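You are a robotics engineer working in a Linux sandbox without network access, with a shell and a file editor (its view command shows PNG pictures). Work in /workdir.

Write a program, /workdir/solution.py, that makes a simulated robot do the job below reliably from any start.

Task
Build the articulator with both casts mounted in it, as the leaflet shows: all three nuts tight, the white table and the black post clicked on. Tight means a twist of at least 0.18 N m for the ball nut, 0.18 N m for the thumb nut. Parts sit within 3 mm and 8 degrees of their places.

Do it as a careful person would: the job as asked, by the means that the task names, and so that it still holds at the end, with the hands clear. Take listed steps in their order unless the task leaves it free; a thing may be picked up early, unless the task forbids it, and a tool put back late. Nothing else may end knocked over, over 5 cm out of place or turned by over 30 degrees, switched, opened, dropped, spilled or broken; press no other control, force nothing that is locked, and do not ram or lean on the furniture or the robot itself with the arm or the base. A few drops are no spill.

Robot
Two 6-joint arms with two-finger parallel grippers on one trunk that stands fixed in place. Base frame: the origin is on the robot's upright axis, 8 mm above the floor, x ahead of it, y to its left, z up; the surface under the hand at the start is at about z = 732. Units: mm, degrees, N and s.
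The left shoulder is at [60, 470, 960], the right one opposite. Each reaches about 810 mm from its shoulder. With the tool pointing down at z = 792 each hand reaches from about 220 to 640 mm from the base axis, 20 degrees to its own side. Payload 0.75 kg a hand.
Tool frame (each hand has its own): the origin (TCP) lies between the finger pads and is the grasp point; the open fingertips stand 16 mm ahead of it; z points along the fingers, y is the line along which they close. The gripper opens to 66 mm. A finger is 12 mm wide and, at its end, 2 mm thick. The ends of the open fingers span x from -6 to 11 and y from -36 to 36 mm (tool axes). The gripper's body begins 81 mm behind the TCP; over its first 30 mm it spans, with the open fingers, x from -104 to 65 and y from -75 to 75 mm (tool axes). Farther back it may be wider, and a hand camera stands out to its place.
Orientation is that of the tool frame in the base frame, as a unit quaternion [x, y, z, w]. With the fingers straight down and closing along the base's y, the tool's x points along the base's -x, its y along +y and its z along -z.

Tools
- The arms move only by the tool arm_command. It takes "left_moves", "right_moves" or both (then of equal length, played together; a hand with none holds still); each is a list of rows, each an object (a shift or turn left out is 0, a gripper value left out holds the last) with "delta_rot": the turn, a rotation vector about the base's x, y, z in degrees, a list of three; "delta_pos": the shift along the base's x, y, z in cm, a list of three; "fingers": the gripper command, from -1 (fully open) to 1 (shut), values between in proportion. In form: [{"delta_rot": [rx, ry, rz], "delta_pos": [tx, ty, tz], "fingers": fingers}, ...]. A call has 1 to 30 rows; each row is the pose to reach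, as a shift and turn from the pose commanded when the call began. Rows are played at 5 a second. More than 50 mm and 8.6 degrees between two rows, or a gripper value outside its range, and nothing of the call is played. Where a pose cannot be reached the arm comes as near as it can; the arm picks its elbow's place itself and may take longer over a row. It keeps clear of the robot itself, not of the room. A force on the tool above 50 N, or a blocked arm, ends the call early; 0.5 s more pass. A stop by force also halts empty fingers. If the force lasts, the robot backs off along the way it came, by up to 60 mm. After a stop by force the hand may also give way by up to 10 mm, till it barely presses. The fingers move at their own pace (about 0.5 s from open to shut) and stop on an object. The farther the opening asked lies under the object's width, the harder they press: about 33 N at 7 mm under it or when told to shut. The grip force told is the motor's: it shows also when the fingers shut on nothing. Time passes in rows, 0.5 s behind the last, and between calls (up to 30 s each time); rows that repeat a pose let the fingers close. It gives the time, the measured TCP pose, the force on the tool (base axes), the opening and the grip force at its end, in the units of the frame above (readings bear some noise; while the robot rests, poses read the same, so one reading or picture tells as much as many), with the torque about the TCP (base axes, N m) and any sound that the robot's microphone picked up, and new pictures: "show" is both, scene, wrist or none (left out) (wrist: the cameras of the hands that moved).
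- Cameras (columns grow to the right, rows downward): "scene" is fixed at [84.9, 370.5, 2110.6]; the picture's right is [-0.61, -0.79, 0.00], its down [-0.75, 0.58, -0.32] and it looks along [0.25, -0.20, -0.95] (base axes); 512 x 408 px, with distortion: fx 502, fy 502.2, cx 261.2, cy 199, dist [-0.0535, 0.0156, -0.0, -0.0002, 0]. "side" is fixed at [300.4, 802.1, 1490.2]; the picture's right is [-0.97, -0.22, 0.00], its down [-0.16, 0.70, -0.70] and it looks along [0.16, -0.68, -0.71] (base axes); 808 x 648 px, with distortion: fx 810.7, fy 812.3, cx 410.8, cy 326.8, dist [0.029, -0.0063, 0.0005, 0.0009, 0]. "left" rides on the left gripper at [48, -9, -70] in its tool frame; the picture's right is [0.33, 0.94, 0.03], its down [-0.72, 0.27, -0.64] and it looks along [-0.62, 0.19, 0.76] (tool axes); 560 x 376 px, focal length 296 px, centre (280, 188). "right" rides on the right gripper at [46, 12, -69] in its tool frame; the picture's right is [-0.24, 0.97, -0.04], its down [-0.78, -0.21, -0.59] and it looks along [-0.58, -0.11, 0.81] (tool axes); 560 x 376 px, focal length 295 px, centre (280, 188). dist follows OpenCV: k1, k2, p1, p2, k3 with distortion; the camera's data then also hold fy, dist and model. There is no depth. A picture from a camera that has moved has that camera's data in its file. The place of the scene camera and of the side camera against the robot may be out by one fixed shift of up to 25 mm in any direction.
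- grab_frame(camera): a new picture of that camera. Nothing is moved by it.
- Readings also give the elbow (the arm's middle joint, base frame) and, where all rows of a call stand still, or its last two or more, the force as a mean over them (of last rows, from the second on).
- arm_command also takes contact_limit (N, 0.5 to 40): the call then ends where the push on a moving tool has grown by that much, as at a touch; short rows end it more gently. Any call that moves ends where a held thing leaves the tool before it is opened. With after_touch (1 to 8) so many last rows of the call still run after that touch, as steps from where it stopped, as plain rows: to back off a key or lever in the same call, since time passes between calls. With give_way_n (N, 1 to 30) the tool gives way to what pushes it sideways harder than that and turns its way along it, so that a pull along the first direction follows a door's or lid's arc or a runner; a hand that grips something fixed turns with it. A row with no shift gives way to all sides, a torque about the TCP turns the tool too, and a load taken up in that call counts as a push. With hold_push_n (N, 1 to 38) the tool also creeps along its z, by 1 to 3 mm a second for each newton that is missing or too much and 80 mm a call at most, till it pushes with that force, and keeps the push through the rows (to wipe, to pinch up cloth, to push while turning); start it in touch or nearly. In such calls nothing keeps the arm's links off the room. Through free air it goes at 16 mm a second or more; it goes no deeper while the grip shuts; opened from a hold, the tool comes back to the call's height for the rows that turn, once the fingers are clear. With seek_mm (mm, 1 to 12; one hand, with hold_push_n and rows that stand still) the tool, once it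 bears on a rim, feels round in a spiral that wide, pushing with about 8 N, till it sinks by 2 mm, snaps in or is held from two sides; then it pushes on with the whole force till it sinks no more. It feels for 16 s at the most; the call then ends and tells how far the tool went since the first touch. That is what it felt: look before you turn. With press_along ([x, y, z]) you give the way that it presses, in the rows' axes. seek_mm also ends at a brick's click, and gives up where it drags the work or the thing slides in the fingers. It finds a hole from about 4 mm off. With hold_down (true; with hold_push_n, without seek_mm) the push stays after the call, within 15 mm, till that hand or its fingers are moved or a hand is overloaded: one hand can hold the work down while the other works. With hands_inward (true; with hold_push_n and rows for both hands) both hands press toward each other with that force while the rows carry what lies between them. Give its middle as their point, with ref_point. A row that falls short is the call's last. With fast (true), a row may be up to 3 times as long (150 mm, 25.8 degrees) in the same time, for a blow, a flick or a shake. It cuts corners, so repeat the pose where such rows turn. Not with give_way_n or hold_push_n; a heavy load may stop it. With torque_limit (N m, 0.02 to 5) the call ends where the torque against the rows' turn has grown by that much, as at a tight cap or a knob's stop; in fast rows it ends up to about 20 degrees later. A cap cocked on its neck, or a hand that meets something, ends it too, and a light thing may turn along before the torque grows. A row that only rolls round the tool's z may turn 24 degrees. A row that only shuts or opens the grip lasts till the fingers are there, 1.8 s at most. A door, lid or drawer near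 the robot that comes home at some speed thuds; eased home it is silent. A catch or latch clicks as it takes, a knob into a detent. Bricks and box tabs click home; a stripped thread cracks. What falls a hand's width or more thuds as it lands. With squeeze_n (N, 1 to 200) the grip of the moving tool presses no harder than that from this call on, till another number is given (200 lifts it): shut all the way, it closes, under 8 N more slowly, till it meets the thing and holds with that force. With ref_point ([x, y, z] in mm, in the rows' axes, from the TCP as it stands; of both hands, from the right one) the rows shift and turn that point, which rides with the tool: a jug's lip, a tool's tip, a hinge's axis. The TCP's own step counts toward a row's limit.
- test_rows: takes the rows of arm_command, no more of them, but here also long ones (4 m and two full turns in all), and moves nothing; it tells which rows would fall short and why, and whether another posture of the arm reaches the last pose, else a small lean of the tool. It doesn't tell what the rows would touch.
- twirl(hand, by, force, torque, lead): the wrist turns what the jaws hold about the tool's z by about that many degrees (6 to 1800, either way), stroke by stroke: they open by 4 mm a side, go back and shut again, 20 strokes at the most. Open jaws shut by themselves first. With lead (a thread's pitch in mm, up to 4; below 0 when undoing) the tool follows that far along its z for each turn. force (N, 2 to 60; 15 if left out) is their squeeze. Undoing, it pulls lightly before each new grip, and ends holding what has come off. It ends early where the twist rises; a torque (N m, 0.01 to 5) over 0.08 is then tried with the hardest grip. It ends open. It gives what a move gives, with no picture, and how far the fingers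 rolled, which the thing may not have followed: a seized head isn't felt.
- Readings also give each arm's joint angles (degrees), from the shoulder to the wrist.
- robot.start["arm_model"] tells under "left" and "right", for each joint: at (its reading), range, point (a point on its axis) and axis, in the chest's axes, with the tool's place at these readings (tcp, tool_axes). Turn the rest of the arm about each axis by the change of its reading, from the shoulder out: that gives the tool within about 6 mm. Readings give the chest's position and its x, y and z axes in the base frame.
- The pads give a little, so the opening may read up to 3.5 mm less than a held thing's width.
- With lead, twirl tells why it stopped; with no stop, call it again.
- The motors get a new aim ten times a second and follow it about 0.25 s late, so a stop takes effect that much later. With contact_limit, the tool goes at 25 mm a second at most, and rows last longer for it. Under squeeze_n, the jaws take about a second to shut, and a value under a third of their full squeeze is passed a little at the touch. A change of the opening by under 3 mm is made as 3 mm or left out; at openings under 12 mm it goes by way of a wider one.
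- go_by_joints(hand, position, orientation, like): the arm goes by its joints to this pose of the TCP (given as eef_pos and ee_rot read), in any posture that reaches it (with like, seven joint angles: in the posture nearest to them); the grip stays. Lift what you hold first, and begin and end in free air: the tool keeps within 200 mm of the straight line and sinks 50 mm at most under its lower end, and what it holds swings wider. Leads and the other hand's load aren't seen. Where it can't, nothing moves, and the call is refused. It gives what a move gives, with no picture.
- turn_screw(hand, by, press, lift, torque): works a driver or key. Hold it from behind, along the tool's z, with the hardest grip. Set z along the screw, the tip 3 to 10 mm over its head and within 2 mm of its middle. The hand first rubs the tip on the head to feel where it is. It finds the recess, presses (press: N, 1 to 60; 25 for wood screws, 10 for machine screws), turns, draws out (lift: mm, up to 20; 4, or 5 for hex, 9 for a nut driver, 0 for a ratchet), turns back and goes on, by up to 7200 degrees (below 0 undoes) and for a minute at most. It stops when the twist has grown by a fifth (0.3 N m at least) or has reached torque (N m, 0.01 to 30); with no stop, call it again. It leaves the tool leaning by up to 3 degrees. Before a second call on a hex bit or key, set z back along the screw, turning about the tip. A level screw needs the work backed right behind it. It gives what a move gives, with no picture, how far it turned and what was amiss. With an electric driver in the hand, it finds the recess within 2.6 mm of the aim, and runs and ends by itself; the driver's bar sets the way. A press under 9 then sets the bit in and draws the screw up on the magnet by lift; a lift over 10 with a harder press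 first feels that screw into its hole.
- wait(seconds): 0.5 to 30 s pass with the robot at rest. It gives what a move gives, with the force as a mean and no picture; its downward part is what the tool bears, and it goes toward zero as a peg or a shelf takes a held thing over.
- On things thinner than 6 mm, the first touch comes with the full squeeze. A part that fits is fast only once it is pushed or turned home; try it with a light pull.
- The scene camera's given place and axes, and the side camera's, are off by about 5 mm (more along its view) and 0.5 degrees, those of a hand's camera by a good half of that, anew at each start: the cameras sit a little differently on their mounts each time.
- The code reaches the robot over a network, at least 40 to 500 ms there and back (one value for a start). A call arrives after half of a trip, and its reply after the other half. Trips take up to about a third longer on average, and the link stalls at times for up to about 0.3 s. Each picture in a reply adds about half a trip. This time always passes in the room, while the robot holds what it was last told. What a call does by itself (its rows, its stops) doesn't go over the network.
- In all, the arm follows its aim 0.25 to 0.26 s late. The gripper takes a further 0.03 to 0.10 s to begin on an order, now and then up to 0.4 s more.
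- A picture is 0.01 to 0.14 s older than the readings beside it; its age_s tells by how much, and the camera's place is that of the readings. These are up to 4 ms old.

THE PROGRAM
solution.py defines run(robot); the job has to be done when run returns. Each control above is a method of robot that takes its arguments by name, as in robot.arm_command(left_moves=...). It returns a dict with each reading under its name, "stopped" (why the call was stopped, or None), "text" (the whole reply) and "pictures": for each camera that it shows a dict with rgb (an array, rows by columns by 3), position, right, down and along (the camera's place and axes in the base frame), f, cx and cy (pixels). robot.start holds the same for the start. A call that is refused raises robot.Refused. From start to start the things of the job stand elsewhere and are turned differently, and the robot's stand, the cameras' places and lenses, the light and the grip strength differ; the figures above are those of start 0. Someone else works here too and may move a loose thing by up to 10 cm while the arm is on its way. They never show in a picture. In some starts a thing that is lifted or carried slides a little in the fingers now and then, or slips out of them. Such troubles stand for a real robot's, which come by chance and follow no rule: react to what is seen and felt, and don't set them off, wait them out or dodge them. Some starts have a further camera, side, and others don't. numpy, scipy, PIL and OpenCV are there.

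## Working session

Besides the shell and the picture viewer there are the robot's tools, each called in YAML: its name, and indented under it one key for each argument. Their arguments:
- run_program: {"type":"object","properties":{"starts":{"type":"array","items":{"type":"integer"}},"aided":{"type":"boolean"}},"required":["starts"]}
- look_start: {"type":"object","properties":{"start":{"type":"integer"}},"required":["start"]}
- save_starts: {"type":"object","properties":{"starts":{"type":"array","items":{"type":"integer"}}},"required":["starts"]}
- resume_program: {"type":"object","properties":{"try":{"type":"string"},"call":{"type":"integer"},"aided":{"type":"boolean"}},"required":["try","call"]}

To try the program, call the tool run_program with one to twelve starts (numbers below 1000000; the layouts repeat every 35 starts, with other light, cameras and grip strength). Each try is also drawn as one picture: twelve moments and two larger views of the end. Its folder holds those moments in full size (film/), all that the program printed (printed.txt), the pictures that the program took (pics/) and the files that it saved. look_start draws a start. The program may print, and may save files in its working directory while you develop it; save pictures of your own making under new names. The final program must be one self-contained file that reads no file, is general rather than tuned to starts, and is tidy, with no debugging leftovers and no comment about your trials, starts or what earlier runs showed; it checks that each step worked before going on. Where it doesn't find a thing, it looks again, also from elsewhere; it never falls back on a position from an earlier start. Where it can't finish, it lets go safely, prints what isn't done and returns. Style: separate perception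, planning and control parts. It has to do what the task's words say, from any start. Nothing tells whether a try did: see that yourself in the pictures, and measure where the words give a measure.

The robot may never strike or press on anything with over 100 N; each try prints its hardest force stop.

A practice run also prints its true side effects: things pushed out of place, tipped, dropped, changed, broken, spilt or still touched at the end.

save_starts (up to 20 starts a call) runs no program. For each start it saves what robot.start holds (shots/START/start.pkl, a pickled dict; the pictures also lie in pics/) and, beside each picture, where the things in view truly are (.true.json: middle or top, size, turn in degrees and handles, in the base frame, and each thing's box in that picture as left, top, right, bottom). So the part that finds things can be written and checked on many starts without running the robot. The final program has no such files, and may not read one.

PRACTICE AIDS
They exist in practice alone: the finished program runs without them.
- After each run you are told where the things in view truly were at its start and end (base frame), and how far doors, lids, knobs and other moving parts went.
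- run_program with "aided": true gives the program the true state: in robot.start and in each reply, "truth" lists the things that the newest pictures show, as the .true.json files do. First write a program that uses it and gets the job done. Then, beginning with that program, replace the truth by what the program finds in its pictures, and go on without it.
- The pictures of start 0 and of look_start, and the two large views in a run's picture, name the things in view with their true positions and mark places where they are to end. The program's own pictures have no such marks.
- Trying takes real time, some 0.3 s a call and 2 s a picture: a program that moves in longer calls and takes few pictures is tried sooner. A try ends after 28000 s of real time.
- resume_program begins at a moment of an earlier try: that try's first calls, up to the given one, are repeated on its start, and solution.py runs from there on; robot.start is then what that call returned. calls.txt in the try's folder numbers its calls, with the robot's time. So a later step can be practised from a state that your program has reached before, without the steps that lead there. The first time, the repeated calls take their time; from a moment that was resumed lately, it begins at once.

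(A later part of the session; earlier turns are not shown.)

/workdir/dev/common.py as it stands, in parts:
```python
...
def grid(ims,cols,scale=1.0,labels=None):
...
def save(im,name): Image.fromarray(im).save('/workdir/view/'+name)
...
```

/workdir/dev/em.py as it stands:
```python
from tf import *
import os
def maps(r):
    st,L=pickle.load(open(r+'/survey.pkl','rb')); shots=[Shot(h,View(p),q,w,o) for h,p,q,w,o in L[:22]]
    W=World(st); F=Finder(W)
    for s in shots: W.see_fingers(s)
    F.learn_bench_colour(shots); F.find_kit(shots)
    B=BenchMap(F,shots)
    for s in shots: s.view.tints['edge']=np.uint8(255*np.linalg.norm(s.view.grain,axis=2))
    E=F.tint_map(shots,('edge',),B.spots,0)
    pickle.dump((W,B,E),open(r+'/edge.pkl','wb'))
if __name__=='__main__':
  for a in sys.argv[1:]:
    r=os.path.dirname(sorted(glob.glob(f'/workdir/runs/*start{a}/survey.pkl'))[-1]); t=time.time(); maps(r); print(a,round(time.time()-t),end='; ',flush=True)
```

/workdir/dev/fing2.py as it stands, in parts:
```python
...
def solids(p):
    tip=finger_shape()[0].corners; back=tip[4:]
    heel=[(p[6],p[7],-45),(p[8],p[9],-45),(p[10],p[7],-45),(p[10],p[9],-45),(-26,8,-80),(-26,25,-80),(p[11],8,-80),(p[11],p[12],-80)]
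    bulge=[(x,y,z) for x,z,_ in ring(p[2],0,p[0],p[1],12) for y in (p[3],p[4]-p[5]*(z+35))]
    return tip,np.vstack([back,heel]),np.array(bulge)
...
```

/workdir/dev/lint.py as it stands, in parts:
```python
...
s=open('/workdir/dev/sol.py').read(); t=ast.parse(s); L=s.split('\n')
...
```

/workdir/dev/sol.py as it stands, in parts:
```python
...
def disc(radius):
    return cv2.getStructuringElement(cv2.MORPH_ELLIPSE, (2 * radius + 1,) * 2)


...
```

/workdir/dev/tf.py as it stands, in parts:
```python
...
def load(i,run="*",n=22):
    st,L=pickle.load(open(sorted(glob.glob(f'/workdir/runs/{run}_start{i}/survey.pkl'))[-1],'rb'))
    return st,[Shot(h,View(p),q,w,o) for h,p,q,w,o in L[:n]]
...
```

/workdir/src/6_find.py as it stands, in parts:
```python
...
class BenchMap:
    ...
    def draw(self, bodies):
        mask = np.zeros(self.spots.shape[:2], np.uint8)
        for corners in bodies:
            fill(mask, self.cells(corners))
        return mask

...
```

```bash
cd /workdir/dev && export OPENBLAS_NUM_THREADS=1 && python lint.py; (python em.py 231 154 146 > /tmp/a.txt & python em.py 165 159 149 >/tmp/b.txt; wait); cat /tmp/a.txt /tmp/b.txt; cat > es.py <<'E'
from tf import *
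ims=[];lab=[]
for a in sys.argv[1:]:
    f=sorted(glob.glob(f'/workdir/runs/*start{a}/edge.pkl'))[-1]
    W,B,E=pickle.load(open(f,'rb')); R=cv2.morphologyEx(E, cv2.MORPH_TOPHAT, disc(3)) > 0.15
    L=B.draw([s.corners for s in B.solids[3:]])
    ims.append(np.dstack([np.uint8(R*200)+L*55,B.ground*60+L*90,B.bare*200])[::-1,::-1].copy()); lab.append(f.split('/')[-2])
save(grid(ims[:12],3,1,lab[:12]),'a.png')
E
python es.py 231 154 146 165 159 149
```

```text
2897 lines; 0 long
231 73; 154 60; 146 75; 165 80; 159 62; 149 57; 
```

View /workdir/view/a.png

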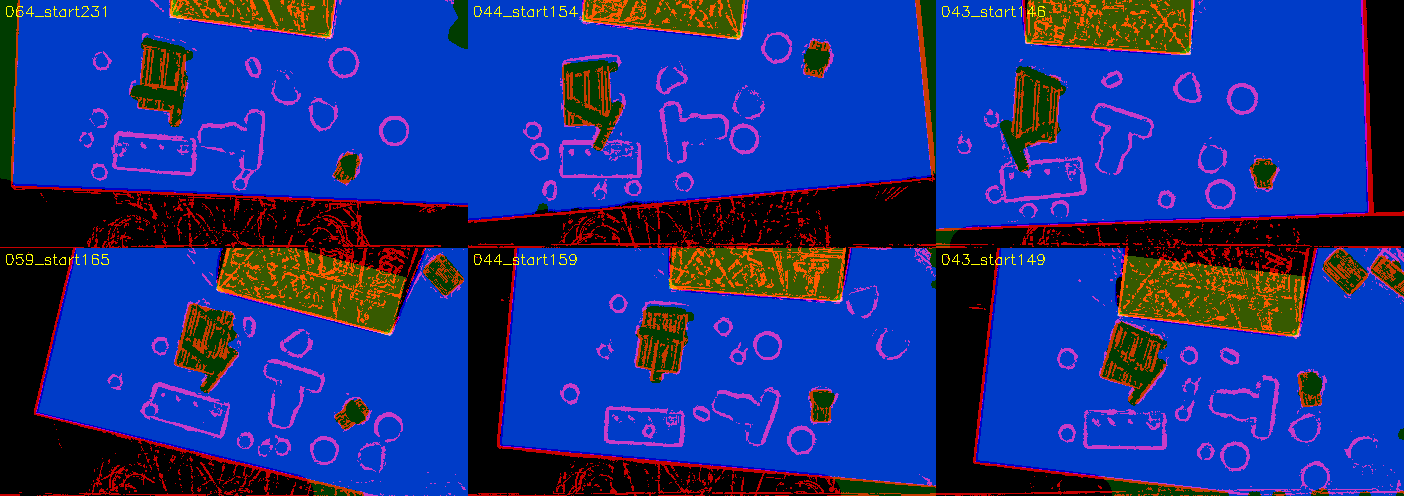

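```bash
cd /workdir && cp dev/sol.py dev/sol_065.py && cp dev/sol.py solution.py && ls STOP 2>/dev/null; df -h /workdir | tail -1
```

```text
/dev/vda        252G   37G   45G  46% /
```

run_program:
  starts: [242,266,209,210,211,212]

```text
start 242: the program ran to its end; ended at 1726 s after 669 calls; force stops 0; side effects: none; picture: runs/065_start242/film.png
truly, at the start (base frame, mm): articulator frame middle [331.0, -8.0, 786.0], turned -178.0 degrees; column middle [335.0, 253.0, 779.0], turned 132.0 degrees; column middle [297.0, -207.0, 769.0], turned 77.0 degrees; cross bar middle [553.0, 214.0, 756.0], turned -41.0 degrees; black mounting plate middle [298.0, -127.0, 744.0], turned -47.0 degrees; yellow mounted cast middle [517.0, -256.0, 754.0], turned -160.0 degrees; wax bite middle [403.0, -271.0, 757.0], turned -51.0 degrees; blue mounted cast middle [276.0, -374.0, 757.0], turned -6.0 degrees; red mounting plate middle [451.0, -167.0, 750.0], turned 62.0 degrees; upper arm middle [446.0, 170.0, 761.0], turned 80.0 degrees; incisal pin middle [321.0, 133.0, 801.0], turned -96.0 degrees; ball nut middle [244.0, 148.0, 749.0], turned -154.0 degrees; ball nut middle [442.0, -13.0, 749.0], turned 0.0 degrees; pin table middle [510.0, 355.0, 743.0], turned -160.0 degrees; thumb nut middle [231.0, -30.0, 743.0], turned -10.0 degrees; prop post middle [381.0, 336.0, 743.0], turned 147.0 degrees
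truly, at the end (base frame, mm): articulator frame middle [310.0, 6.0, 786.0], turned 13.0 degrees; column middle [246.0, 50.0, 785.0], turned 130.0 degrees; column middle [350.0, 73.0, 785.0], turned 151.0 degrees; cross bar middle [298.0, 61.0, 822.0], turned -167.0 degrees; black mounting plate middle [310.0, 9.0, 759.0], turned 13.0 degrees; yellow mounted cast middle [310.0, 9.0, 780.0], turned 13.0 degrees; wax bite middle [310.0, 9.0, 799.0], turned 12.0 degrees; blue mounted cast middle [310.0, 8.0, 822.0], turned 11.0 degrees; red mounting plate middle [310.0, 9.0, 851.0], turned -168.0 degrees; upper arm middle [310.0, 9.0, 857.0], turned 13.0 degrees; incisal pin middle [323.0, -45.0, 821.0], turned 28.0 degrees; ball nut middle [245.0, 50.0, 840.0], turned 57.0 degrees; ball nut middle [350.0, 74.0, 840.0], turned -71.0 degrees; pin table middle [322.0, -45.0, 758.0], turned 32.0 degrees; thumb nut middle [310.0, 9.0, 864.0], turned 20.0 degrees; prop post middle [298.0, 61.0, 875.0], turned -136.0 degrees
Setback: the ball nut has been moved.
The articulator is built.

start 266: the program ran to its end; ended at 1945 s after 727 calls; force stops 0; side effects: none; picture: runs/065_start266/film.png
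truly, at the start (base frame, mm): articulator frame middle [439.0, -8.0, 781.0], turned 174.0 degrees; column middle [440.0, 351.0, 764.0], turned 107.0 degrees; column middle [328.0, -32.0, 764.0], turned -35.0 degrees; cross bar middle [663.0, 150.0, 751.0], turned 76.0 degrees; black mounting plate middle [457.0, -418.0, 739.0], turned -35.0 degrees; yellow mounted cast middle [498.0, -241.0, 750.0], turned 18.0 degrees; wax bite middle [372.0, -299.0, 752.0], turned 170.0 degrees; blue mounted cast middle [557.0, -143.0, 753.0], turned -148.0 degrees; red mounting plate middle [628.0, -294.0, 745.0], turned -27.0 degrees; upper arm middle [546.0, 175.0, 756.0], turned 170.0 degrees; incisal pin middle [415.0, 109.0, 796.0], turned -95.0 degrees; ball nut middle [358.0, 320.0, 744.0], turned 169.0 degrees; ball nut middle [635.0, 313.0, 744.0], turned 99.0 degrees; pin table middle [492.0, 320.0, 738.0], turned -17.0 degrees; thumb nut middle [412.0, 271.0, 748.0], turned -116.0 degrees; prop post middle [618.0, -66.0, 738.0], turned 22.0 degrees
truly, at the end (base frame, mm): articulator frame middle [353.0, -123.0, 781.0], turned -169.0 degrees; column middle [311.0, -188.0, 780.0], turned -77.0 degrees; column middle [415.0, -168.0, 780.0], turned -39.0 degrees; cross bar middle [363.0, -178.0, 817.0], turned 11.0 degrees; black mounting plate middle [354.0, -125.0, 755.0], turned 11.0 degrees; yellow mounted cast middle [354.0, -124.0, 775.0], turned -169.0 degrees; wax bite middle [354.0, -125.0, 794.0], turned -170.0 degrees; blue mounted cast middle [354.0, -125.0, 816.0], turned -171.0 degrees; red mounting plate middle [354.0, -125.0, 846.0], turned -172.0 degrees; upper arm middle [354.0, -126.0, 852.0], turned -169.0 degrees; incisal pin middle [344.0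, -73.0, 815.0], turned 156.0 degrees; ball nut middle [416.0, -168.0, 835.0], turned 114.0 degrees; ball nut middle [311.0, -188.0, 835.0], turned 36.0 degrees; pin table middle [343.0, -71.0, 754.0], turned 158.0 degrees; thumb nut middle [354.0, -125.0, 858.0], turned 102.0 degrees; prop post middle [364.0, -178.0, 869.0], turned -167.0 degrees
Setback: the ball nut has been moved.
The articulator is built.

start 209: the program ran to its end; ended at 1686 s after 611 calls; force stops 0; side effects: none; picture: runs/065_start209/film.png
truly, at the start (base frame, mm): articulator frame middle [439.0, 26.0, 798.0], turned 27.0 degrees; column middle [279.0, 13.0, 782.0], turned -82.0 degrees; column middle [291.0, 87.0, 782.0], turned -126.0 degrees; cross bar middle [501.0, 270.0, 770.0], turned -105.0 degrees; black mounting plate middle [285.0, -255.0, 757.0], turned 73.0 degrees; yellow mounted cast middle [538.0, -249.0, 767.0], turned -92.0 degrees; wax bite middle [380.0, -223.0, 769.0], turned -67.0 degrees; blue mounted cast middle [493.0, -185.0, 770.0], turned -121.0 degrees; red mounting plate middle [327.0, -43.0, 763.0], turned -68.0 degrees; upper arm middle [400.0, 260.0, 775.0], turned -95.0 degrees; incisal pin middle [294.0, 159.0, 813.0], turned -87.0 degrees; ball nut middle [313.0, 353.0, 762.0], turned -179.0 degrees; ball nut middle [468.0, 351.0, 762.0], turned 94.0 degrees; pin table middle [266.0, 412.0, 756.0], turned -94.0 degrees; thumb nut middle [587.0, 281.0, 756.0], turned 11.0 degrees; prop post middle [364.0, -117.0, 756.0], turned 173.0 degrees
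truly, at the end (base frame, mm): articulator frame middle [366.0, 26.0, 798.0], turned 29.0 degrees; column middle [385.0, 100.0, 797.0], turned 98.0 degrees; column middle [293.0, 48.0, 797.0], turned 159.0 degrees; cross bar middle [339.0, 74.0, 834.0], turned -151.0 degrees; black mounting plate middle [365.0, 28.0, 772.0], turned 29.0 degrees; yellow mounted cast middle [365.0, 28.0, 792.0], turned 29.0 degrees; wax bite middle [365.0, 28.0, 811.0], turned 28.0 degrees; blue mounted cast middle [365.0, 27.0, 833.0], turned 28.0 degrees; red mounting plate middle [365.0, 27.0, 862.0], turned -152.0 degrees; upper arm middle [365.0, 27.0, 868.0], turned 29.0 degrees; incisal pin middle [393.0, -20.0, 832.0], turned 134.0 degrees; ball nut middle [293.0, 48.0, 852.0], turned -45.0 degrees; ball nut middle [385.0, 100.0, 852.0], turned 138.0 degrees; pin table middle [391.0, -19.0, 771.0], turned 103.0 degrees; thumb nut middle [365.0, 27.0, 875.0], turned -124.0 degrees; prop post middle [339.0, 74.0, 886.0], turned 31.0 degrees
The articulator is built.

start 210: the program ran to its end; ended at 1699 s after 622 calls; force stops 0; side effects: none; picture: runs/065_start210/film.png
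truly, at the start (base frame, mm): articulator frame middle [446.0, 88.0, 782.0], turned -96.0 degrees; column middle [417.0, 413.0, 765.0], turned -156.0 degrees; column middle [331.0, 430.0, 765.0], turned -33.0 degrees; cross bar middle [581.0, 294.0, 753.0], turned 72.0 degrees; black mounting plate middle [574.0, -53.0, 740.0], turned -112.0 degrees; yellow mounted cast middle [635.0, -156.0, 751.0], turned -31.0 degrees; wax bite middle [536.0, -166.0, 752.0], turned -98.0 degrees; blue mounted cast middle [371.0, -95.0, 754.0], turned 174.0 degrees; red mounting plate middle [589.0, 49.0, 747.0], turned -54.0 degrees; upper arm middle [484.0, 305.0, 758.0], turned -104.0 degrees; incisal pin middle [397.0, 198.0, 797.0], turned -70.0 degrees; ball nut middle [337.0, 75.0, 746.0], turned 117.0 degrees; ball nut middle [286.0, 73.0, 746.0], turned -61.0 degrees; pin table middle [290.0, 163.0, 739.0], turned 175.0 degrees; thumb nut middle [450.0, -74.0, 740.0], turned 59.0 degrees; prop post middle [542.0, 405.0, 739.0], turned 141.0 degrees
truly, at the end (base frame, mm): articulator frame middle [345.0, -27.0, 782.0], turned 93.0 degrees; column middle [292.0, -83.0, 781.0], turned -4.0 degrees; column middle [287.0, 24.0, 781.0], turned 44.0 degrees; cross bar middle [289.0, -30.0, 819.0], turned -88.0 degrees; black mounting plate middle [343.0, -27.0, 756.0], turned 93.0 degrees; yellow mounted cast middle [343.0, -27.0, 776.0], turned 94.0 degrees; wax bite middle [343.0, -28.0, 795.0], turned 93.0 degrees; blue mounted cast middle [344.0, -28.0, 818.0], turned 93.0 degrees; red mounting plate middle [344.0, -28.0, 847.0], turned -90.0 degrees; upper arm middle [343.0, -28.0, 853.0], turned 92.0 degrees; incisal pin middle [398.0, -26.0, 817.0], turned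 -177.0 degrees; ball nut middle [286.0, 23.0, 837.0], turned 33.0 degrees; ball nut middle [292.0, -83.0, 837.0], turned 129.0 degrees; pin table middle [397.0, -24.0, 755.0], turned -93.0 degrees; thumb nut middle [344.0, -28.0, 860.0], turned -103.0 degrees; prop post middle [289.0, -30.0, 871.0], turned 48.0 degrees
Setback: the ball nut has been moved.
The articulator is built.

start 211: the program ran to its end; ended at 1628 s after 643 calls; force stops 0; side effects: none; picture: runs/065_start211/film.png
truly, at the start (base frame, mm): articulator frame middle [367.0, -30.0, 779.0], turned 100.0 degrees; column middle [542.0, 260.0, 763.0], turned -34.0 degrees; column middle [373.0, 332.0, 763.0], turned 28.0 degrees; cross bar middle [624.0, 126.0, 752.0], turned -108.0 degrees; black mounting plate middle [327.0, -159.0, 739.0], turned -138.0 degrees; yellow mounted cast middle [537.0, -10.0, 749.0], turned -7.0 degrees; wax bite middle [326.0, -252.0, 751.0], turned -113.0 degrees; blue mounted cast middle [370.0, -408.0, 752.0], turned 148.0 degrees; red mounting plate middle [457.0, -162.0, 745.0], turned -162.0 degrees; upper arm middle [517.0, 168.0, 757.0], turned -19.0 degrees; incisal pin middle [394.0, 109.0, 793.0], turned -95.0 degrees; ball nut middle [681.0, 228.0, 744.0], turned 68.0 degrees; ball nut middle [439.0, 300.0, 744.0], turned 114.0 degrees; pin table middle [413.0, 190.0, 747.0], turned 178.0 degrees; thumb nut middle [606.0, -100.0, 738.0], turned 1.0 degrees; prop post middle [592.0, -48.0, 738.0], turned -12.0 degrees
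truly, at the end (base frame, mm): articulator frame middle [359.0, -38.0, 779.0], turned 39.0 degrees; column middle [365.0, 36.0, 778.0], turned 177.0 degrees; column middle [286.0, -29.0, 778.0], turned -44.0 degrees; cross bar middle [325.0, 4.0, 814.0], turned -141.0 degrees; black mounting plate middle [358.0, -36.0, 753.0], turned 39.0 degrees; yellow mounted cast middle [358.0, -37.0, 773.0], turned 38.0 degrees; wax bite middle [358.0, -36.0, 792.0], turned 37.0 degrees; blue mounted cast middle [358.0, -37.0, 813.0], turned 36.0 degrees; red mounting plate middle [359.0, -37.0, 841.0], turned -144.0 degrees; upper arm middle [358.0, -37.0, 847.0], turned 39.0 degrees; incisal pin middle [391.0, -77.0, 812.0], turned 10.0 degrees; ball nut middle [365.0, 36.0, 831.0], turned -121.0 degrees; ball nut middle [286.0, -28.0, 831.0], turned 22.0 degrees; pin table middle [391.0, -77.0, 753.0], turned -157.0 degrees; thumb nut middle [359.0, -37.0, 853.0], turned -39.0 degrees; prop post middle [326.0, 4.0, 864.0], turned -62.0 degrees
The articulator is built.

start 212: the program ran to its end; ended at 1717 s after 668 calls; force stops 0; side effects: none; picture: runs/065_start212/film.png
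truly, at the start (base frame, mm): articulator frame middle [410.0, -40.0, 790.0], turned 92.0 degrees; column middle [423.0, 247.0, 774.0], turned -168.0 degrees; column middle [566.0, -61.0, 774.0], turned 10.0 degrees; cross bar middle [563.0, 117.0, 763.0], turned -115.0 degrees; black mounting plate middle [277.0, -87.0, 750.0], turned 176.0 degrees; yellow mounted cast middle [220.0, -338.0, 760.0], turned -12.0 degrees; wax bite middle [326.0, -268.0, 762.0], turned 71.0 degrees; blue mounted cast middle [468.0, -233.0, 763.0], turned 73.0 degrees; red mounting plate middle [372.0, -417.0, 756.0], turned 10.0 degrees; upper arm middle [465.0, 163.0, 768.0], turned -115.0 degrees; incisal pin middle [332.0, 69.0, 804.0], turned -95.0 degrees; ball nut middle [327.0, 333.0, 755.0], turned 138.0 degrees; ball nut middle [305.0, -33.0, 755.0], turned -7.0 degrees; pin table middle [547.0, 312.0, 749.0], turned -58.0 degrees; thumb nut middle [406.0, 40.0, 750.0], turned -13.0 degrees; prop post middle [567.0, -110.0, 749.0], turned 146.0 degrees
truly, at the end (base frame, mm): articulator frame middle [409.0, -47.0, 790.0], turned 88.0 degrees; column middle [358.0, 6.0, 789.0], turned 129.0 degrees; column middle [353.0, -96.0, 789.0], turned 144.0 degrees; cross bar middle [356.0, -45.0, 825.0], turned -93.0 degrees; black mounting plate middle [408.0, -47.0, 765.0], turned 87.0 degrees; yellow mounted cast middle [408.0, -47.0, 784.0], turned 86.0 degrees; wax bite middle [408.0, -47.0, 803.0], turned 85.0 degrees; blue mounted cast middle [408.0, -47.0, 824.0], turned 84.0 degrees; red mounting plate middle [408.0, -47.0, 852.0], turned -95.0 degrees; upper arm middle [408.0, -47.0, 858.0], turned 88.0 degrees; incisal pin middle [460.0, -50.0, 823.0], turned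 -50.0 degrees; ball nut middle [358.0, 6.0, 842.0], turned -4.0 degrees; ball nut middle [354.0, -95.0, 842.0], turned -78.0 degrees; pin table middle [459.0, -49.0, 764.0], turned 153.0 degrees; thumb nut middle [408.0, -47.0, 864.0], turned -150.0 degrees; prop post middle [356.0, -45.0, 875.0], turned -36.0 degrees
Setback: the right arm was stopped: stopped in row 13 (right hand): the held thing left the tool; the commanded pose is now the measured one.
Setback: the wax bite clings to a finger.
The articulator is built.
```

```bash
cd /workdir && cmp dev/sol.py solution.py && cat dev/chk.py && cd dev && OPENBLAS_NUM_THREADS=1 python chk.py <<'E'
242 310 6 786 13 246 50 785 130 350 73 785 151 298 61 822 -167 310 9 759 13 310 9 780 13 310 9 799 12 310 8 822 11 310 9 851 -168 310 9 857 13 323 -45 821 28 245 50 840 57 350 74 840 -71 322 -45 758 32 310 9 864 20 298 61 875 -136
266 353 -123 781 -169 311 -188 780 -77 415 -168 780 -39 363 -178 817 11 354 -125 755 11 354 -124 775 -169 354 -125 794 -170 354 -125 816 -171 354 -125 846 -172 354 -126 852 -169 344 -73 815 156 416 -168 835 114 311 -188 835 36 343 -71 754 158 354 -125 858 102 364 -178 869 -167
209 366 26 798 29 385 100 797 98 293 48 797 159 339 74 834 -151 365 28 772 29 365 28 792 29 365 28 811 28 365 27 833 28 365 27 862 -152 365 27 868 29 393 -20 832 134 293 48 852 -45 385 100 852 138 391 -19 771 103 365 27 875 -124 339 74 886 31
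210 345 -27 782 93 292 -83 781 -4 287 24 781 44 289 -30 819 -88 343 -27 756 93 343 -27 776 94 343 -28 795 93 344 -28 818 93 344 -28 847 -90 343 -28 853 92 398 -26 817 -177 286 23 837 33 292 -83 837 129 397 -24 755 -93 344 -28 860 -103 289 -30 871 48
211 359 -38 779 39 365 36 778 177 286 -29 778 -44 325 4 814 -141 358 -36 753 39 358 -37 773 38 358 -36 792 37 358 -37 813 36 359 -37 841 -144 358 -37 847 39 391 -77 812 10 365 36 831 -121 286 -28 831 22 391 -77 753 -157 359 -37 853 -39 326 4 864 -62
212 409 -47 790 88 358 6 789 129 353 -96 789 144 356 -45 825 -93 408 -47 765 87 408 -47 784 86 408 -47 803 85 408 -47 824 84 408 -47 852 -95 408 -47 858 88 460 -50 823 -50 358 6 842 -4 354 -95 842 -78 459 -49 764 153 408 -47 864 -150 356 -45 875 -36
E
```

```text
"""misfits of an end state; rows of x y z yaw in the reply's order"""
import numpy as np,sys
N='frame col col bar black yellow wax blue red arm pin ball ball table thumb post'.split()
XY=dict(col=(53.4,54.4),bar=(0,54.4),pin=(0,-54.4),ball=(53.4,54.4),table=(0,-54.6),post=(0,54.4))
Z=dict(col=-1.5,bar=36,black=-26.5,yellow=-6.4,wax=13,blue=35,red=64.3,arm=70.2,pin=34.2,ball=54,table=-27.2,thumb=77.2,post=88)
PER=dict(bar=180,black=180,yellow=360,wax=360,blue=360,red=180,arm=360)
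for l in sys.stdin:
    if not l.strip(): continue
    tag,*v=l.split(); A=np.array(v,float).reshape(16,4); f=A[0]; a=np.radians(f[3]); R=np.array([[np.cos(a),np.sin(a)],[-np.sin(a),np.cos(a)]])
    s=np.linalg.norm(A[11,:2]-A[12,:2])/106.8; o=[]
    for n,r in zip(N[1:],A[1:]):
        p=R@(r[:2]-f[:2])-(0,1.9*s); x,y=XY.get(n,(0,0))
        d=np.array([abs(p[0])-s*x,p[1]-s*y,r[2]-f[2]-s*Z[n]]); P=PER.get(n)
        o.append((np.linalg.norm(d),abs((r[3]-f[3]+P/2)%P-P/2) if P else 0,n))
    m=max(o); t=max(o,key=lambda k:k[1]); print(tag,f'scale {s:.3f} worst {m[0]:.1f} mm ({m[2]}), {t[1]:.0f} deg ({t[2]})')
242 scale 1.009 worst 1.6 mm (col), 2 deg (blue)
266 scale 1.001 worst 1.9 mm (pin), 3 deg (red)
209 scale 0.990 worst 1.9 mm (pin), 1 deg (wax)
210 scale 0.994 worst 2.2 mm (pin), 3 deg (red)
211 scale 0.952 worst 1.5 mm (post), 3 deg (blue)
212 scale 0.946 worst 2.0 mm (pin), 4 deg (blue)
```

run_program:
  starts: [213,214,215,216,217,218]

```text
start 213: the program ran to its end; ended at 2055 s after 749 calls; force stops 0; side effects: none; picture: runs/066_start213/film.png
truly, at the start (base frame, mm): articulator frame middle [450.0, -4.0, 797.0], turned -114.0 degrees; column middle [324.0, 23.0, 780.0], turned -101.0 degrees; column middle [357.0, 70.0, 780.0], turned 108.0 degrees; cross bar middle [537.0, 147.0, 766.0], turned 64.0 degrees; black mounting plate middle [307.0, -175.0, 754.0], turned -152.0 degrees; yellow mounted cast middle [268.0, -315.0, 765.0], turned 121.0 degrees; wax bite middle [359.0, -285.0, 767.0], turned -130.0 degrees; blue mounted cast middle [449.0, -346.0, 768.0], turned 20.0 degrees; red mounting plate middle [255.0, -35.0, 760.0], turned 131.0 degrees; upper arm middle [453.0, 188.0, 772.0], turned -115.0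 degrees; incisal pin middle [287.0, 125.0, 812.0], turned -100.0 degrees; ball nut middle [326.0, 329.0, 759.0], turned -129.0 degrees; ball nut middle [631.0, 241.0, 759.0], turned 111.0 degrees; pin table middle [426.0, 316.0, 753.0], turned 6.0 degrees; thumb nut middle [356.0, -116.0, 753.0], turned 79.0 degrees; prop post middle [566.0, 123.0, 753.0], turned 150.0 degrees
truly, at the end (base frame, mm): articulator frame middle [441.0, -118.0, 797.0], turned 177.0 degrees; column middle [492.0, -178.0, 795.0], turned 166.0 degrees; column middle [383.0, -173.0, 795.0], turned -73.0 degrees; cross bar middle [438.0, -175.0, 834.0], turned 177.0 degrees; black mounting plate middle [441.0, -120.0, 770.0], turned 177.0 degrees; yellow mounted cast middle [440.0, -120.0, 791.0], turned 177.0 degrees; wax bite middle [441.0, -120.0, 810.0], turned 176.0 degrees; blue mounted cast middle [441.0, -120.0, 833.0], turned 176.0 degrees; red mounting plate middle [441.0, -120.0, 863.0], turned -4.0 degrees; upper arm middle [441.0, -120.0, 869.0], turned 178.0 degrees; incisal pin middle [443.0, -64.0, 832.0], turned -119.0 degrees; ball nut middle [383.0, -173.0, 852.0], turned 46.0 degrees; ball nut middle [493.0, -178.0, 852.0], turned 76.0 degrees; pin table middle [443.0, -64.0, 769.0], turned -115.0 degrees; thumb nut middle [441.0, -120.0, 876.0], turned 26.0 degrees; prop post middle [439.0, -175.0, 887.0], turned -124.0 degrees
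The articulator is built.

start 214: the program ran to its end; ended at 1712 s after 693 calls; force stops 0; side effects: none; picture: runs/066_start214/film.png
truly, at the start (base frame, mm): articulator frame middle [390.0, 129.0, 790.0], turned -78.0 degrees; column middle [644.0, 395.0, 773.0], turned 177.0 degrees; column middle [270.0, 156.0, 773.0], turned -25.0 degrees; cross bar middle [540.0, 314.0, 763.0], turned 97.0 degrees; black mounting plate middle [432.0, -10.0, 748.0], turned -178.0 degrees; yellow mounted cast middle [517.0, -3.0, 759.0], turned -118.0 degrees; wax bite middle [459.0, -111.0, 762.0], turned -82.0 degrees; blue mounted cast middle [357.0, -218.0, 761.0], turned 116.0 degrees; red mounting plate middle [531.0, -229.0, 754.0], turned -84.0 degrees; upper arm middle [427.0, 338.0, 768.0], turned -101.0 degrees; incisal pin middle [290.0, 233.0, 804.0], turned -95.0 degrees; ball nut middle [400.0, 445.0, 753.0], turned 142.0 degrees; ball nut middle [494.0, 169.0, 753.0], turned 9.0 degrees; pin table middle [291.0, 486.0, 747.0], turned -164.0 degrees; thumb nut middle [287.0, 5.0, 748.0], turned 106.0 degrees; prop post middle [363.0, -25.0, 747.0], turned -124.0 degrees
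truly, at the end (base frame, mm): articulator frame middle [344.0, 80.0, 790.0], turned 42.0 degrees; column middle [346.0, 156.0, 788.0], turned -97.0 degrees; column middle [269.0, 86.0, 788.0], turned 4.0 degrees; cross bar middle [307.0, 121.0, 825.0], turned -138.0 degrees; black mounting plate middle [343.0, 82.0, 763.0], turned 42.0 degrees; yellow mounted cast middle [342.0, 82.0, 783.0], turned 41.0 degrees; wax bite middle [342.0, 82.0, 802.0], turned 40.0 degrees; blue mounted cast middle [342.0, 82.0, 824.0], turned 40.0 degrees; red mounting plate middle [342.0, 82.0, 853.0], turned -140.0 degrees; upper arm middle [342.0, 82.0, 859.0], turned 42.0 degrees; incisal pin middle [378.0, 43.0, 823.0], turned -50.0 degrees; ball nut middle [346.0, 156.0, 843.0], turned -106.0 degrees; ball nut middle [268.0, 86.0, 843.0], turned 31.0 degrees; pin table middle [378.0, 42.0, 763.0], turned -124.0 degrees; thumb nut middle [342.0, 82.0, 866.0], turned 118.0 degrees; prop post middle [306.0, 122.0, 876.0], turned 41.0 degrees
Setback: the ball nut has been moved.
The articulator is built.

start 215: the program ran to its end; ended at 1863 s after 757 calls; force stops 0; side effects: none; picture: runs/066_start215/film.png
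truly, at the start (base frame, mm): articulator frame middle [387.0, -84.0, 791.0], turned -113.0 degrees; column middle [271.0, -19.0, 774.0], turned -32.0 degrees; column middle [230.0, -20.0, 774.0], turned 80.0 degrees; cross bar middle [596.0, 152.0, 762.0], turned 75.0 degrees; black mounting plate middle [224.0, -135.0, 748.0], turned 3.0 degrees; yellow mounted cast middle [230.0, -213.0, 759.0], turned 122.0 degrees; wax bite middle [350.0, -238.0, 760.0], turned -63.0 degrees; blue mounted cast middle [265.0, -442.0, 762.0], turned 23.0 degrees; red mounting plate middle [349.0, -466.0, 755.0], turned -82.0 degrees; upper arm middle [481.0, 153.0, 768.0], turned 142.0 degrees; incisal pin middle [354.0, 117.0, 806.0], turned -105.0 degrees; ball nut middle [317.0, 139.0, 764.0], turned -172.0 degrees; ball nut middle [259.0, 53.0, 754.0], turned -25.0 degrees; pin table middle [498.0, 24.0, 747.0], turned -75.0 degrees; thumb nut middle [516.0, -73.0, 748.0], turned -135.0 degrees; prop post middle [385.0, 353.0, 747.0], turned 171.0 degrees
truly, at the end (base frame, mm): articulator frame middle [364.0, -43.0, 791.0], turned 57.0 degrees; column middle [286.0, -57.0, 790.0], turned 15.0 degrees; column middle [345.0, 33.0, 790.0], turned -117.0 degrees; cross bar middle [316.0, -12.0, 828.0], turned 57.0 degrees; black mounting plate middle [362.0, -43.0, 764.0], turned 56.0 degrees; yellow mounted cast middle [362.0, -42.0, 785.0], turned 56.0 degrees; wax bite middle [362.0, -42.0, 804.0], turned 56.0 degrees; blue mounted cast middle [362.0, -42.0, 827.0], turned 55.0 degrees; red mounting plate middle [363.0, -42.0, 857.0], turned -124.0 degrees; upper arm middle [362.0, -41.0, 863.0], turned 58.0 degrees; incisal pin middle [410.0, -71.0, 826.0], turned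 -63.0 degrees; ball nut middle [346.0, 33.0, 846.0], turned -159.0 degrees; ball nut middle [287.0, -57.0, 846.0], turned -141.0 degrees; pin table middle [408.0, -72.0, 763.0], turned -94.0 degrees; thumb nut middle [363.0, -42.0, 869.0], turned 172.0 degrees; prop post middle [316.0, -12.0, 881.0], turned -72.0 degrees
Setback: the black post has been moved.
The articulator is built.

start 216: the program ran to its end; ended at 1568 s after 587 calls; force stops 0; side effects: none; picture: runs/066_start216/film.png
truly, at the start (base frame, mm): articulator frame middle [424.0, 122.0, 783.0], turned -107.0 degrees; column middle [413.0, 501.0, 766.0], turned 77.0 degrees; column middle [482.0, 431.0, 766.0], turned -135.0 degrees; cross bar middle [581.0, 309.0, 755.0], turned -115.0 degrees; black mounting plate middle [298.0, -141.0, 741.0], turned 46.0 degrees; yellow mounted cast middle [389.0, -120.0, 751.0], turned -6.0 degrees; wax bite middle [352.0, -248.0, 754.0], turned -89.0 degrees; blue mounted cast middle [562.0, -55.0, 754.0], turned -164.0 degrees; red mounting plate middle [538.0, -195.0, 747.0], turned -33.0 degrees; upper arm middle [438.0, 325.0, 761.0], turned 24.0 degrees; incisal pin middle [360.0, 233.0, 798.0], turned -84.0 degrees; ball nut middle [294.0, 423.0, 746.0], turned 24.0 degrees; ball nut middle [253.0, 339.0, 746.0], turned -177.0 degrees; pin table middle [257.0, 259.0, 740.0], turned -175.0 degrees; thumb nut middle [284.0, -5.0, 740.0], turned 173.0 degrees; prop post middle [582.0, 131.0, 740.0], turned 115.0 degrees
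truly, at the end (base frame, mm): articulator frame middle [345.0, 80.0, 783.0], turned -1.0 degrees; column middle [399.0, 135.0, 781.0], turned 108.0 degrees; column middle [292.0, 137.0, 781.0], turned -99.0 degrees; cross bar middle [346.0, 136.0, 819.0], turned -1.0 degrees; black mounting plate middle [345.0, 82.0, 756.0], turned 179.0 degrees; yellow mounted cast middle [345.0, 82.0, 777.0], turned -1.0 degrees; wax bite middle [345.0, 82.0, 796.0], turned -2.0 degrees; blue mounted cast middle [344.0, 82.0, 818.0], turned -3.0 degrees; red mounting plate middle [344.0, 81.0, 848.0], turned -3.0 degrees; upper arm middle [344.0, 82.0, 854.0], turned -1.0 degrees; incisal pin middle [343.0, 26.0, 817.0], turned 179.0 degrees; ball nut middle [399.0, 136.0, 837.0], turned 65.0 degrees; ball nut middle [292.0, 137.0, 837.0], turned 168.0 degrees; pin table middle [344.0, 27.0, 755.0], turned 94.0 degrees; thumb nut middle [344.0, 81.0, 861.0], turned -20.0 degrees; prop post middle [345.0, 136.0, 872.0], turned -141.0 degrees
The articulator is built.

start 217: the program ran to its end; ended at 1585 s after 653 calls; force stops 1, the hardest at 50 N; side effects: none; picture: runs/066_start217/film.png
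truly, at the start (base frame, mm): articulator frame middle [450.0, -65.0, 787.0], turned -86.0 degrees; column middle [391.0, 284.0, 770.0], turned -171.0 degrees; column middle [321.0, -56.0, 770.0], turned 6.0 degrees; cross bar middle [574.0, 167.0, 757.0], turned 76.0 degrees; black mounting plate middle [543.0, -252.0, 744.0], turned 167.0 degrees; yellow mounted cast middle [414.0, -354.0, 755.0], turned 93.0 degrees; wax bite middle [422.0, -192.0, 757.0], turned -72.0 degrees; blue mounted cast middle [578.0, -351.0, 758.0], turned 56.0 degrees; red mounting plate middle [335.0, -268.0, 750.0], turned 90.0 degrees; upper arm middle [448.0, 138.0, 763.0], turned 86.0 degrees; incisal pin middle [363.0, 87.0, 802.0], turned 133.0 degrees; ball nut middle [308.0, 331.0, 749.0], turned 103.0 degrees; ball nut middle [257.0, 318.0, 749.0], turned 115.0 degrees; pin table middle [310.0, -4.0, 743.0], turned 65.0 degrees; thumb nut middle [594.0, 274.0, 743.0], turned 99.0 degrees; prop post middle [455.0, 281.0, 743.0], turned 160.0 degrees
truly, at the end (base frame, mm): articulator frame middle [328.0, -112.0, 787.0], turned 90.0 degrees; column middle [270.0, -58.0, 786.0], turned -3.0 degrees; column middle [271.0, -167.0, 786.0], turned 66.0 degrees; cross bar middle [271.0, -112.0, 824.0], turned 90.0 degrees; black mounting plate middle [327.0, -112.0, 760.0], turned 90.0 degrees; yellow mounted cast middle [326.0, -112.0, 781.0], turned 89.0 degrees; wax bite middle [326.0, -112.0, 801.0], turned 88.0 degrees; blue mounted cast middle [327.0, -113.0, 823.0], turned 87.0 degrees; red mounting plate middle [327.0, -112.0, 854.0], turned 88.0 degrees; upper arm middle [326.0, -112.0, 860.0], turned 90.0 degrees; incisal pin middle [382.0, -112.0, 822.0], turned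 -136.0 degrees; ball nut middle [270.0, -58.0, 843.0], turned 7.0 degrees; ball nut middle [271.0, -167.0, 843.0], turned 63.0 degrees; pin table middle [382.0, -112.0, 759.0], turned -173.0 degrees; thumb nut middle [327.0, -112.0, 867.0], turned -83.0 degrees; prop post middle [271.0, -112.0, 878.0], turned 87.0 degrees
Setback: the left arm was stopped: stopped in row 3 (left hand): the force on the tool passed its limit at 50 N (the readings are from after the stop); the commanded pose is now the measured one.
The articulator is built.

start 218: the program ran to its end; ended at 2538 s after 899 calls; force stops 0; side effects: none; picture: runs/066_start218/film.png
truly, at the start (base frame, mm): articulator frame middle [414.0, -183.0, 794.0], turned -14.0 degrees; column middle [438.0, 240.0, 776.0], turned -85.0 degrees; column middle [574.0, -2.0, 776.0], turned 47.0 degrees; cross bar middle [581.0, 104.0, 763.0], turned -74.0 degrees; black mounting plate middle [500.0, -414.0, 751.0], turned 84.0 degrees; yellow mounted cast middle [442.0, -536.0, 761.0], turned -59.0 degrees; wax bite middle [612.0, -264.0, 763.0], turned -101.0 degrees; blue mounted cast middle [377.0, -345.0, 764.0], turned -134.0 degrees; red mounting plate middle [645.0, -354.0, 757.0], turned -99.0 degrees; upper arm middle [454.0, 116.0, 769.0], turned 172.0 degrees; incisal pin middle [351.0, -31.0, 809.0], turned -80.0 degrees; ball nut middle [257.0, 222.0, 756.0], turned 147.0 degrees; ball nut middle [612.0, -98.0, 756.0], turned 142.0 degrees; pin table middle [278.0, 157.0, 750.0], turned 158.0 degrees; thumb nut middle [557.0, -140.0, 750.0], turned 93.0 degrees; prop post middle [490.0, -18.0, 749.0], turned -122.0 degrees
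truly, at the end (base frame, mm): articulator frame middle [403.0, -91.0, 794.0], turned 160.0 degrees; column middle [332.0, -126.0, 792.0], turned 99.0 degrees; column middle [434.0, -164.0, 792.0], turned 134.0 degrees; cross bar middle [383.0, -145.0, 831.0], turned -21.0 degrees; black mounting plate middle [402.0, -93.0, 766.0], turned -20.0 degrees; yellow mounted cast middle [402.0, -93.0, 787.0], turned 160.0 degrees; wax bite middle [402.0, -93.0, 807.0], turned 159.0 degrees; blue mounted cast middle [402.0, -93.0, 830.0], turned 158.0 degrees; red mounting plate middle [402.0, -93.0, 860.0], turned -21.0 degrees; upper arm middle [402.0, -94.0, 866.0], turned 160.0 degrees; incisal pin middle [422.0, -41.0, 829.0], turned 71.0 degrees; ball nut middle [332.0, -126.0, 849.0], turned 146.0 degrees; ball nut middle [434.0, -164.0, 849.0], turned 125.0 degrees; pin table middle [421.0, -40.0, 766.0], turned -43.0 degrees; thumb nut middle [402.0, -93.0, 873.0], turned -11.0 degrees; prop post middle [383.0, -145.0, 884.0], turned -174.0 degrees
Setback: the black post has been moved.
Setback: the cross bar does not go in.
Setback: the left arm was stopped: stopped in row 5 (left hand): the held thing left the tool; the commanded pose is now the measured one.
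Setback: the right arm was stopped: stopped in row 22 (right hand): the held thing left the tool; the commanded pose is now the measured one.
Setback: the red plate is turned otherwise than it seemed.
Setback: the red plate is turned otherwise than it seemed.
The articulator is built.
```

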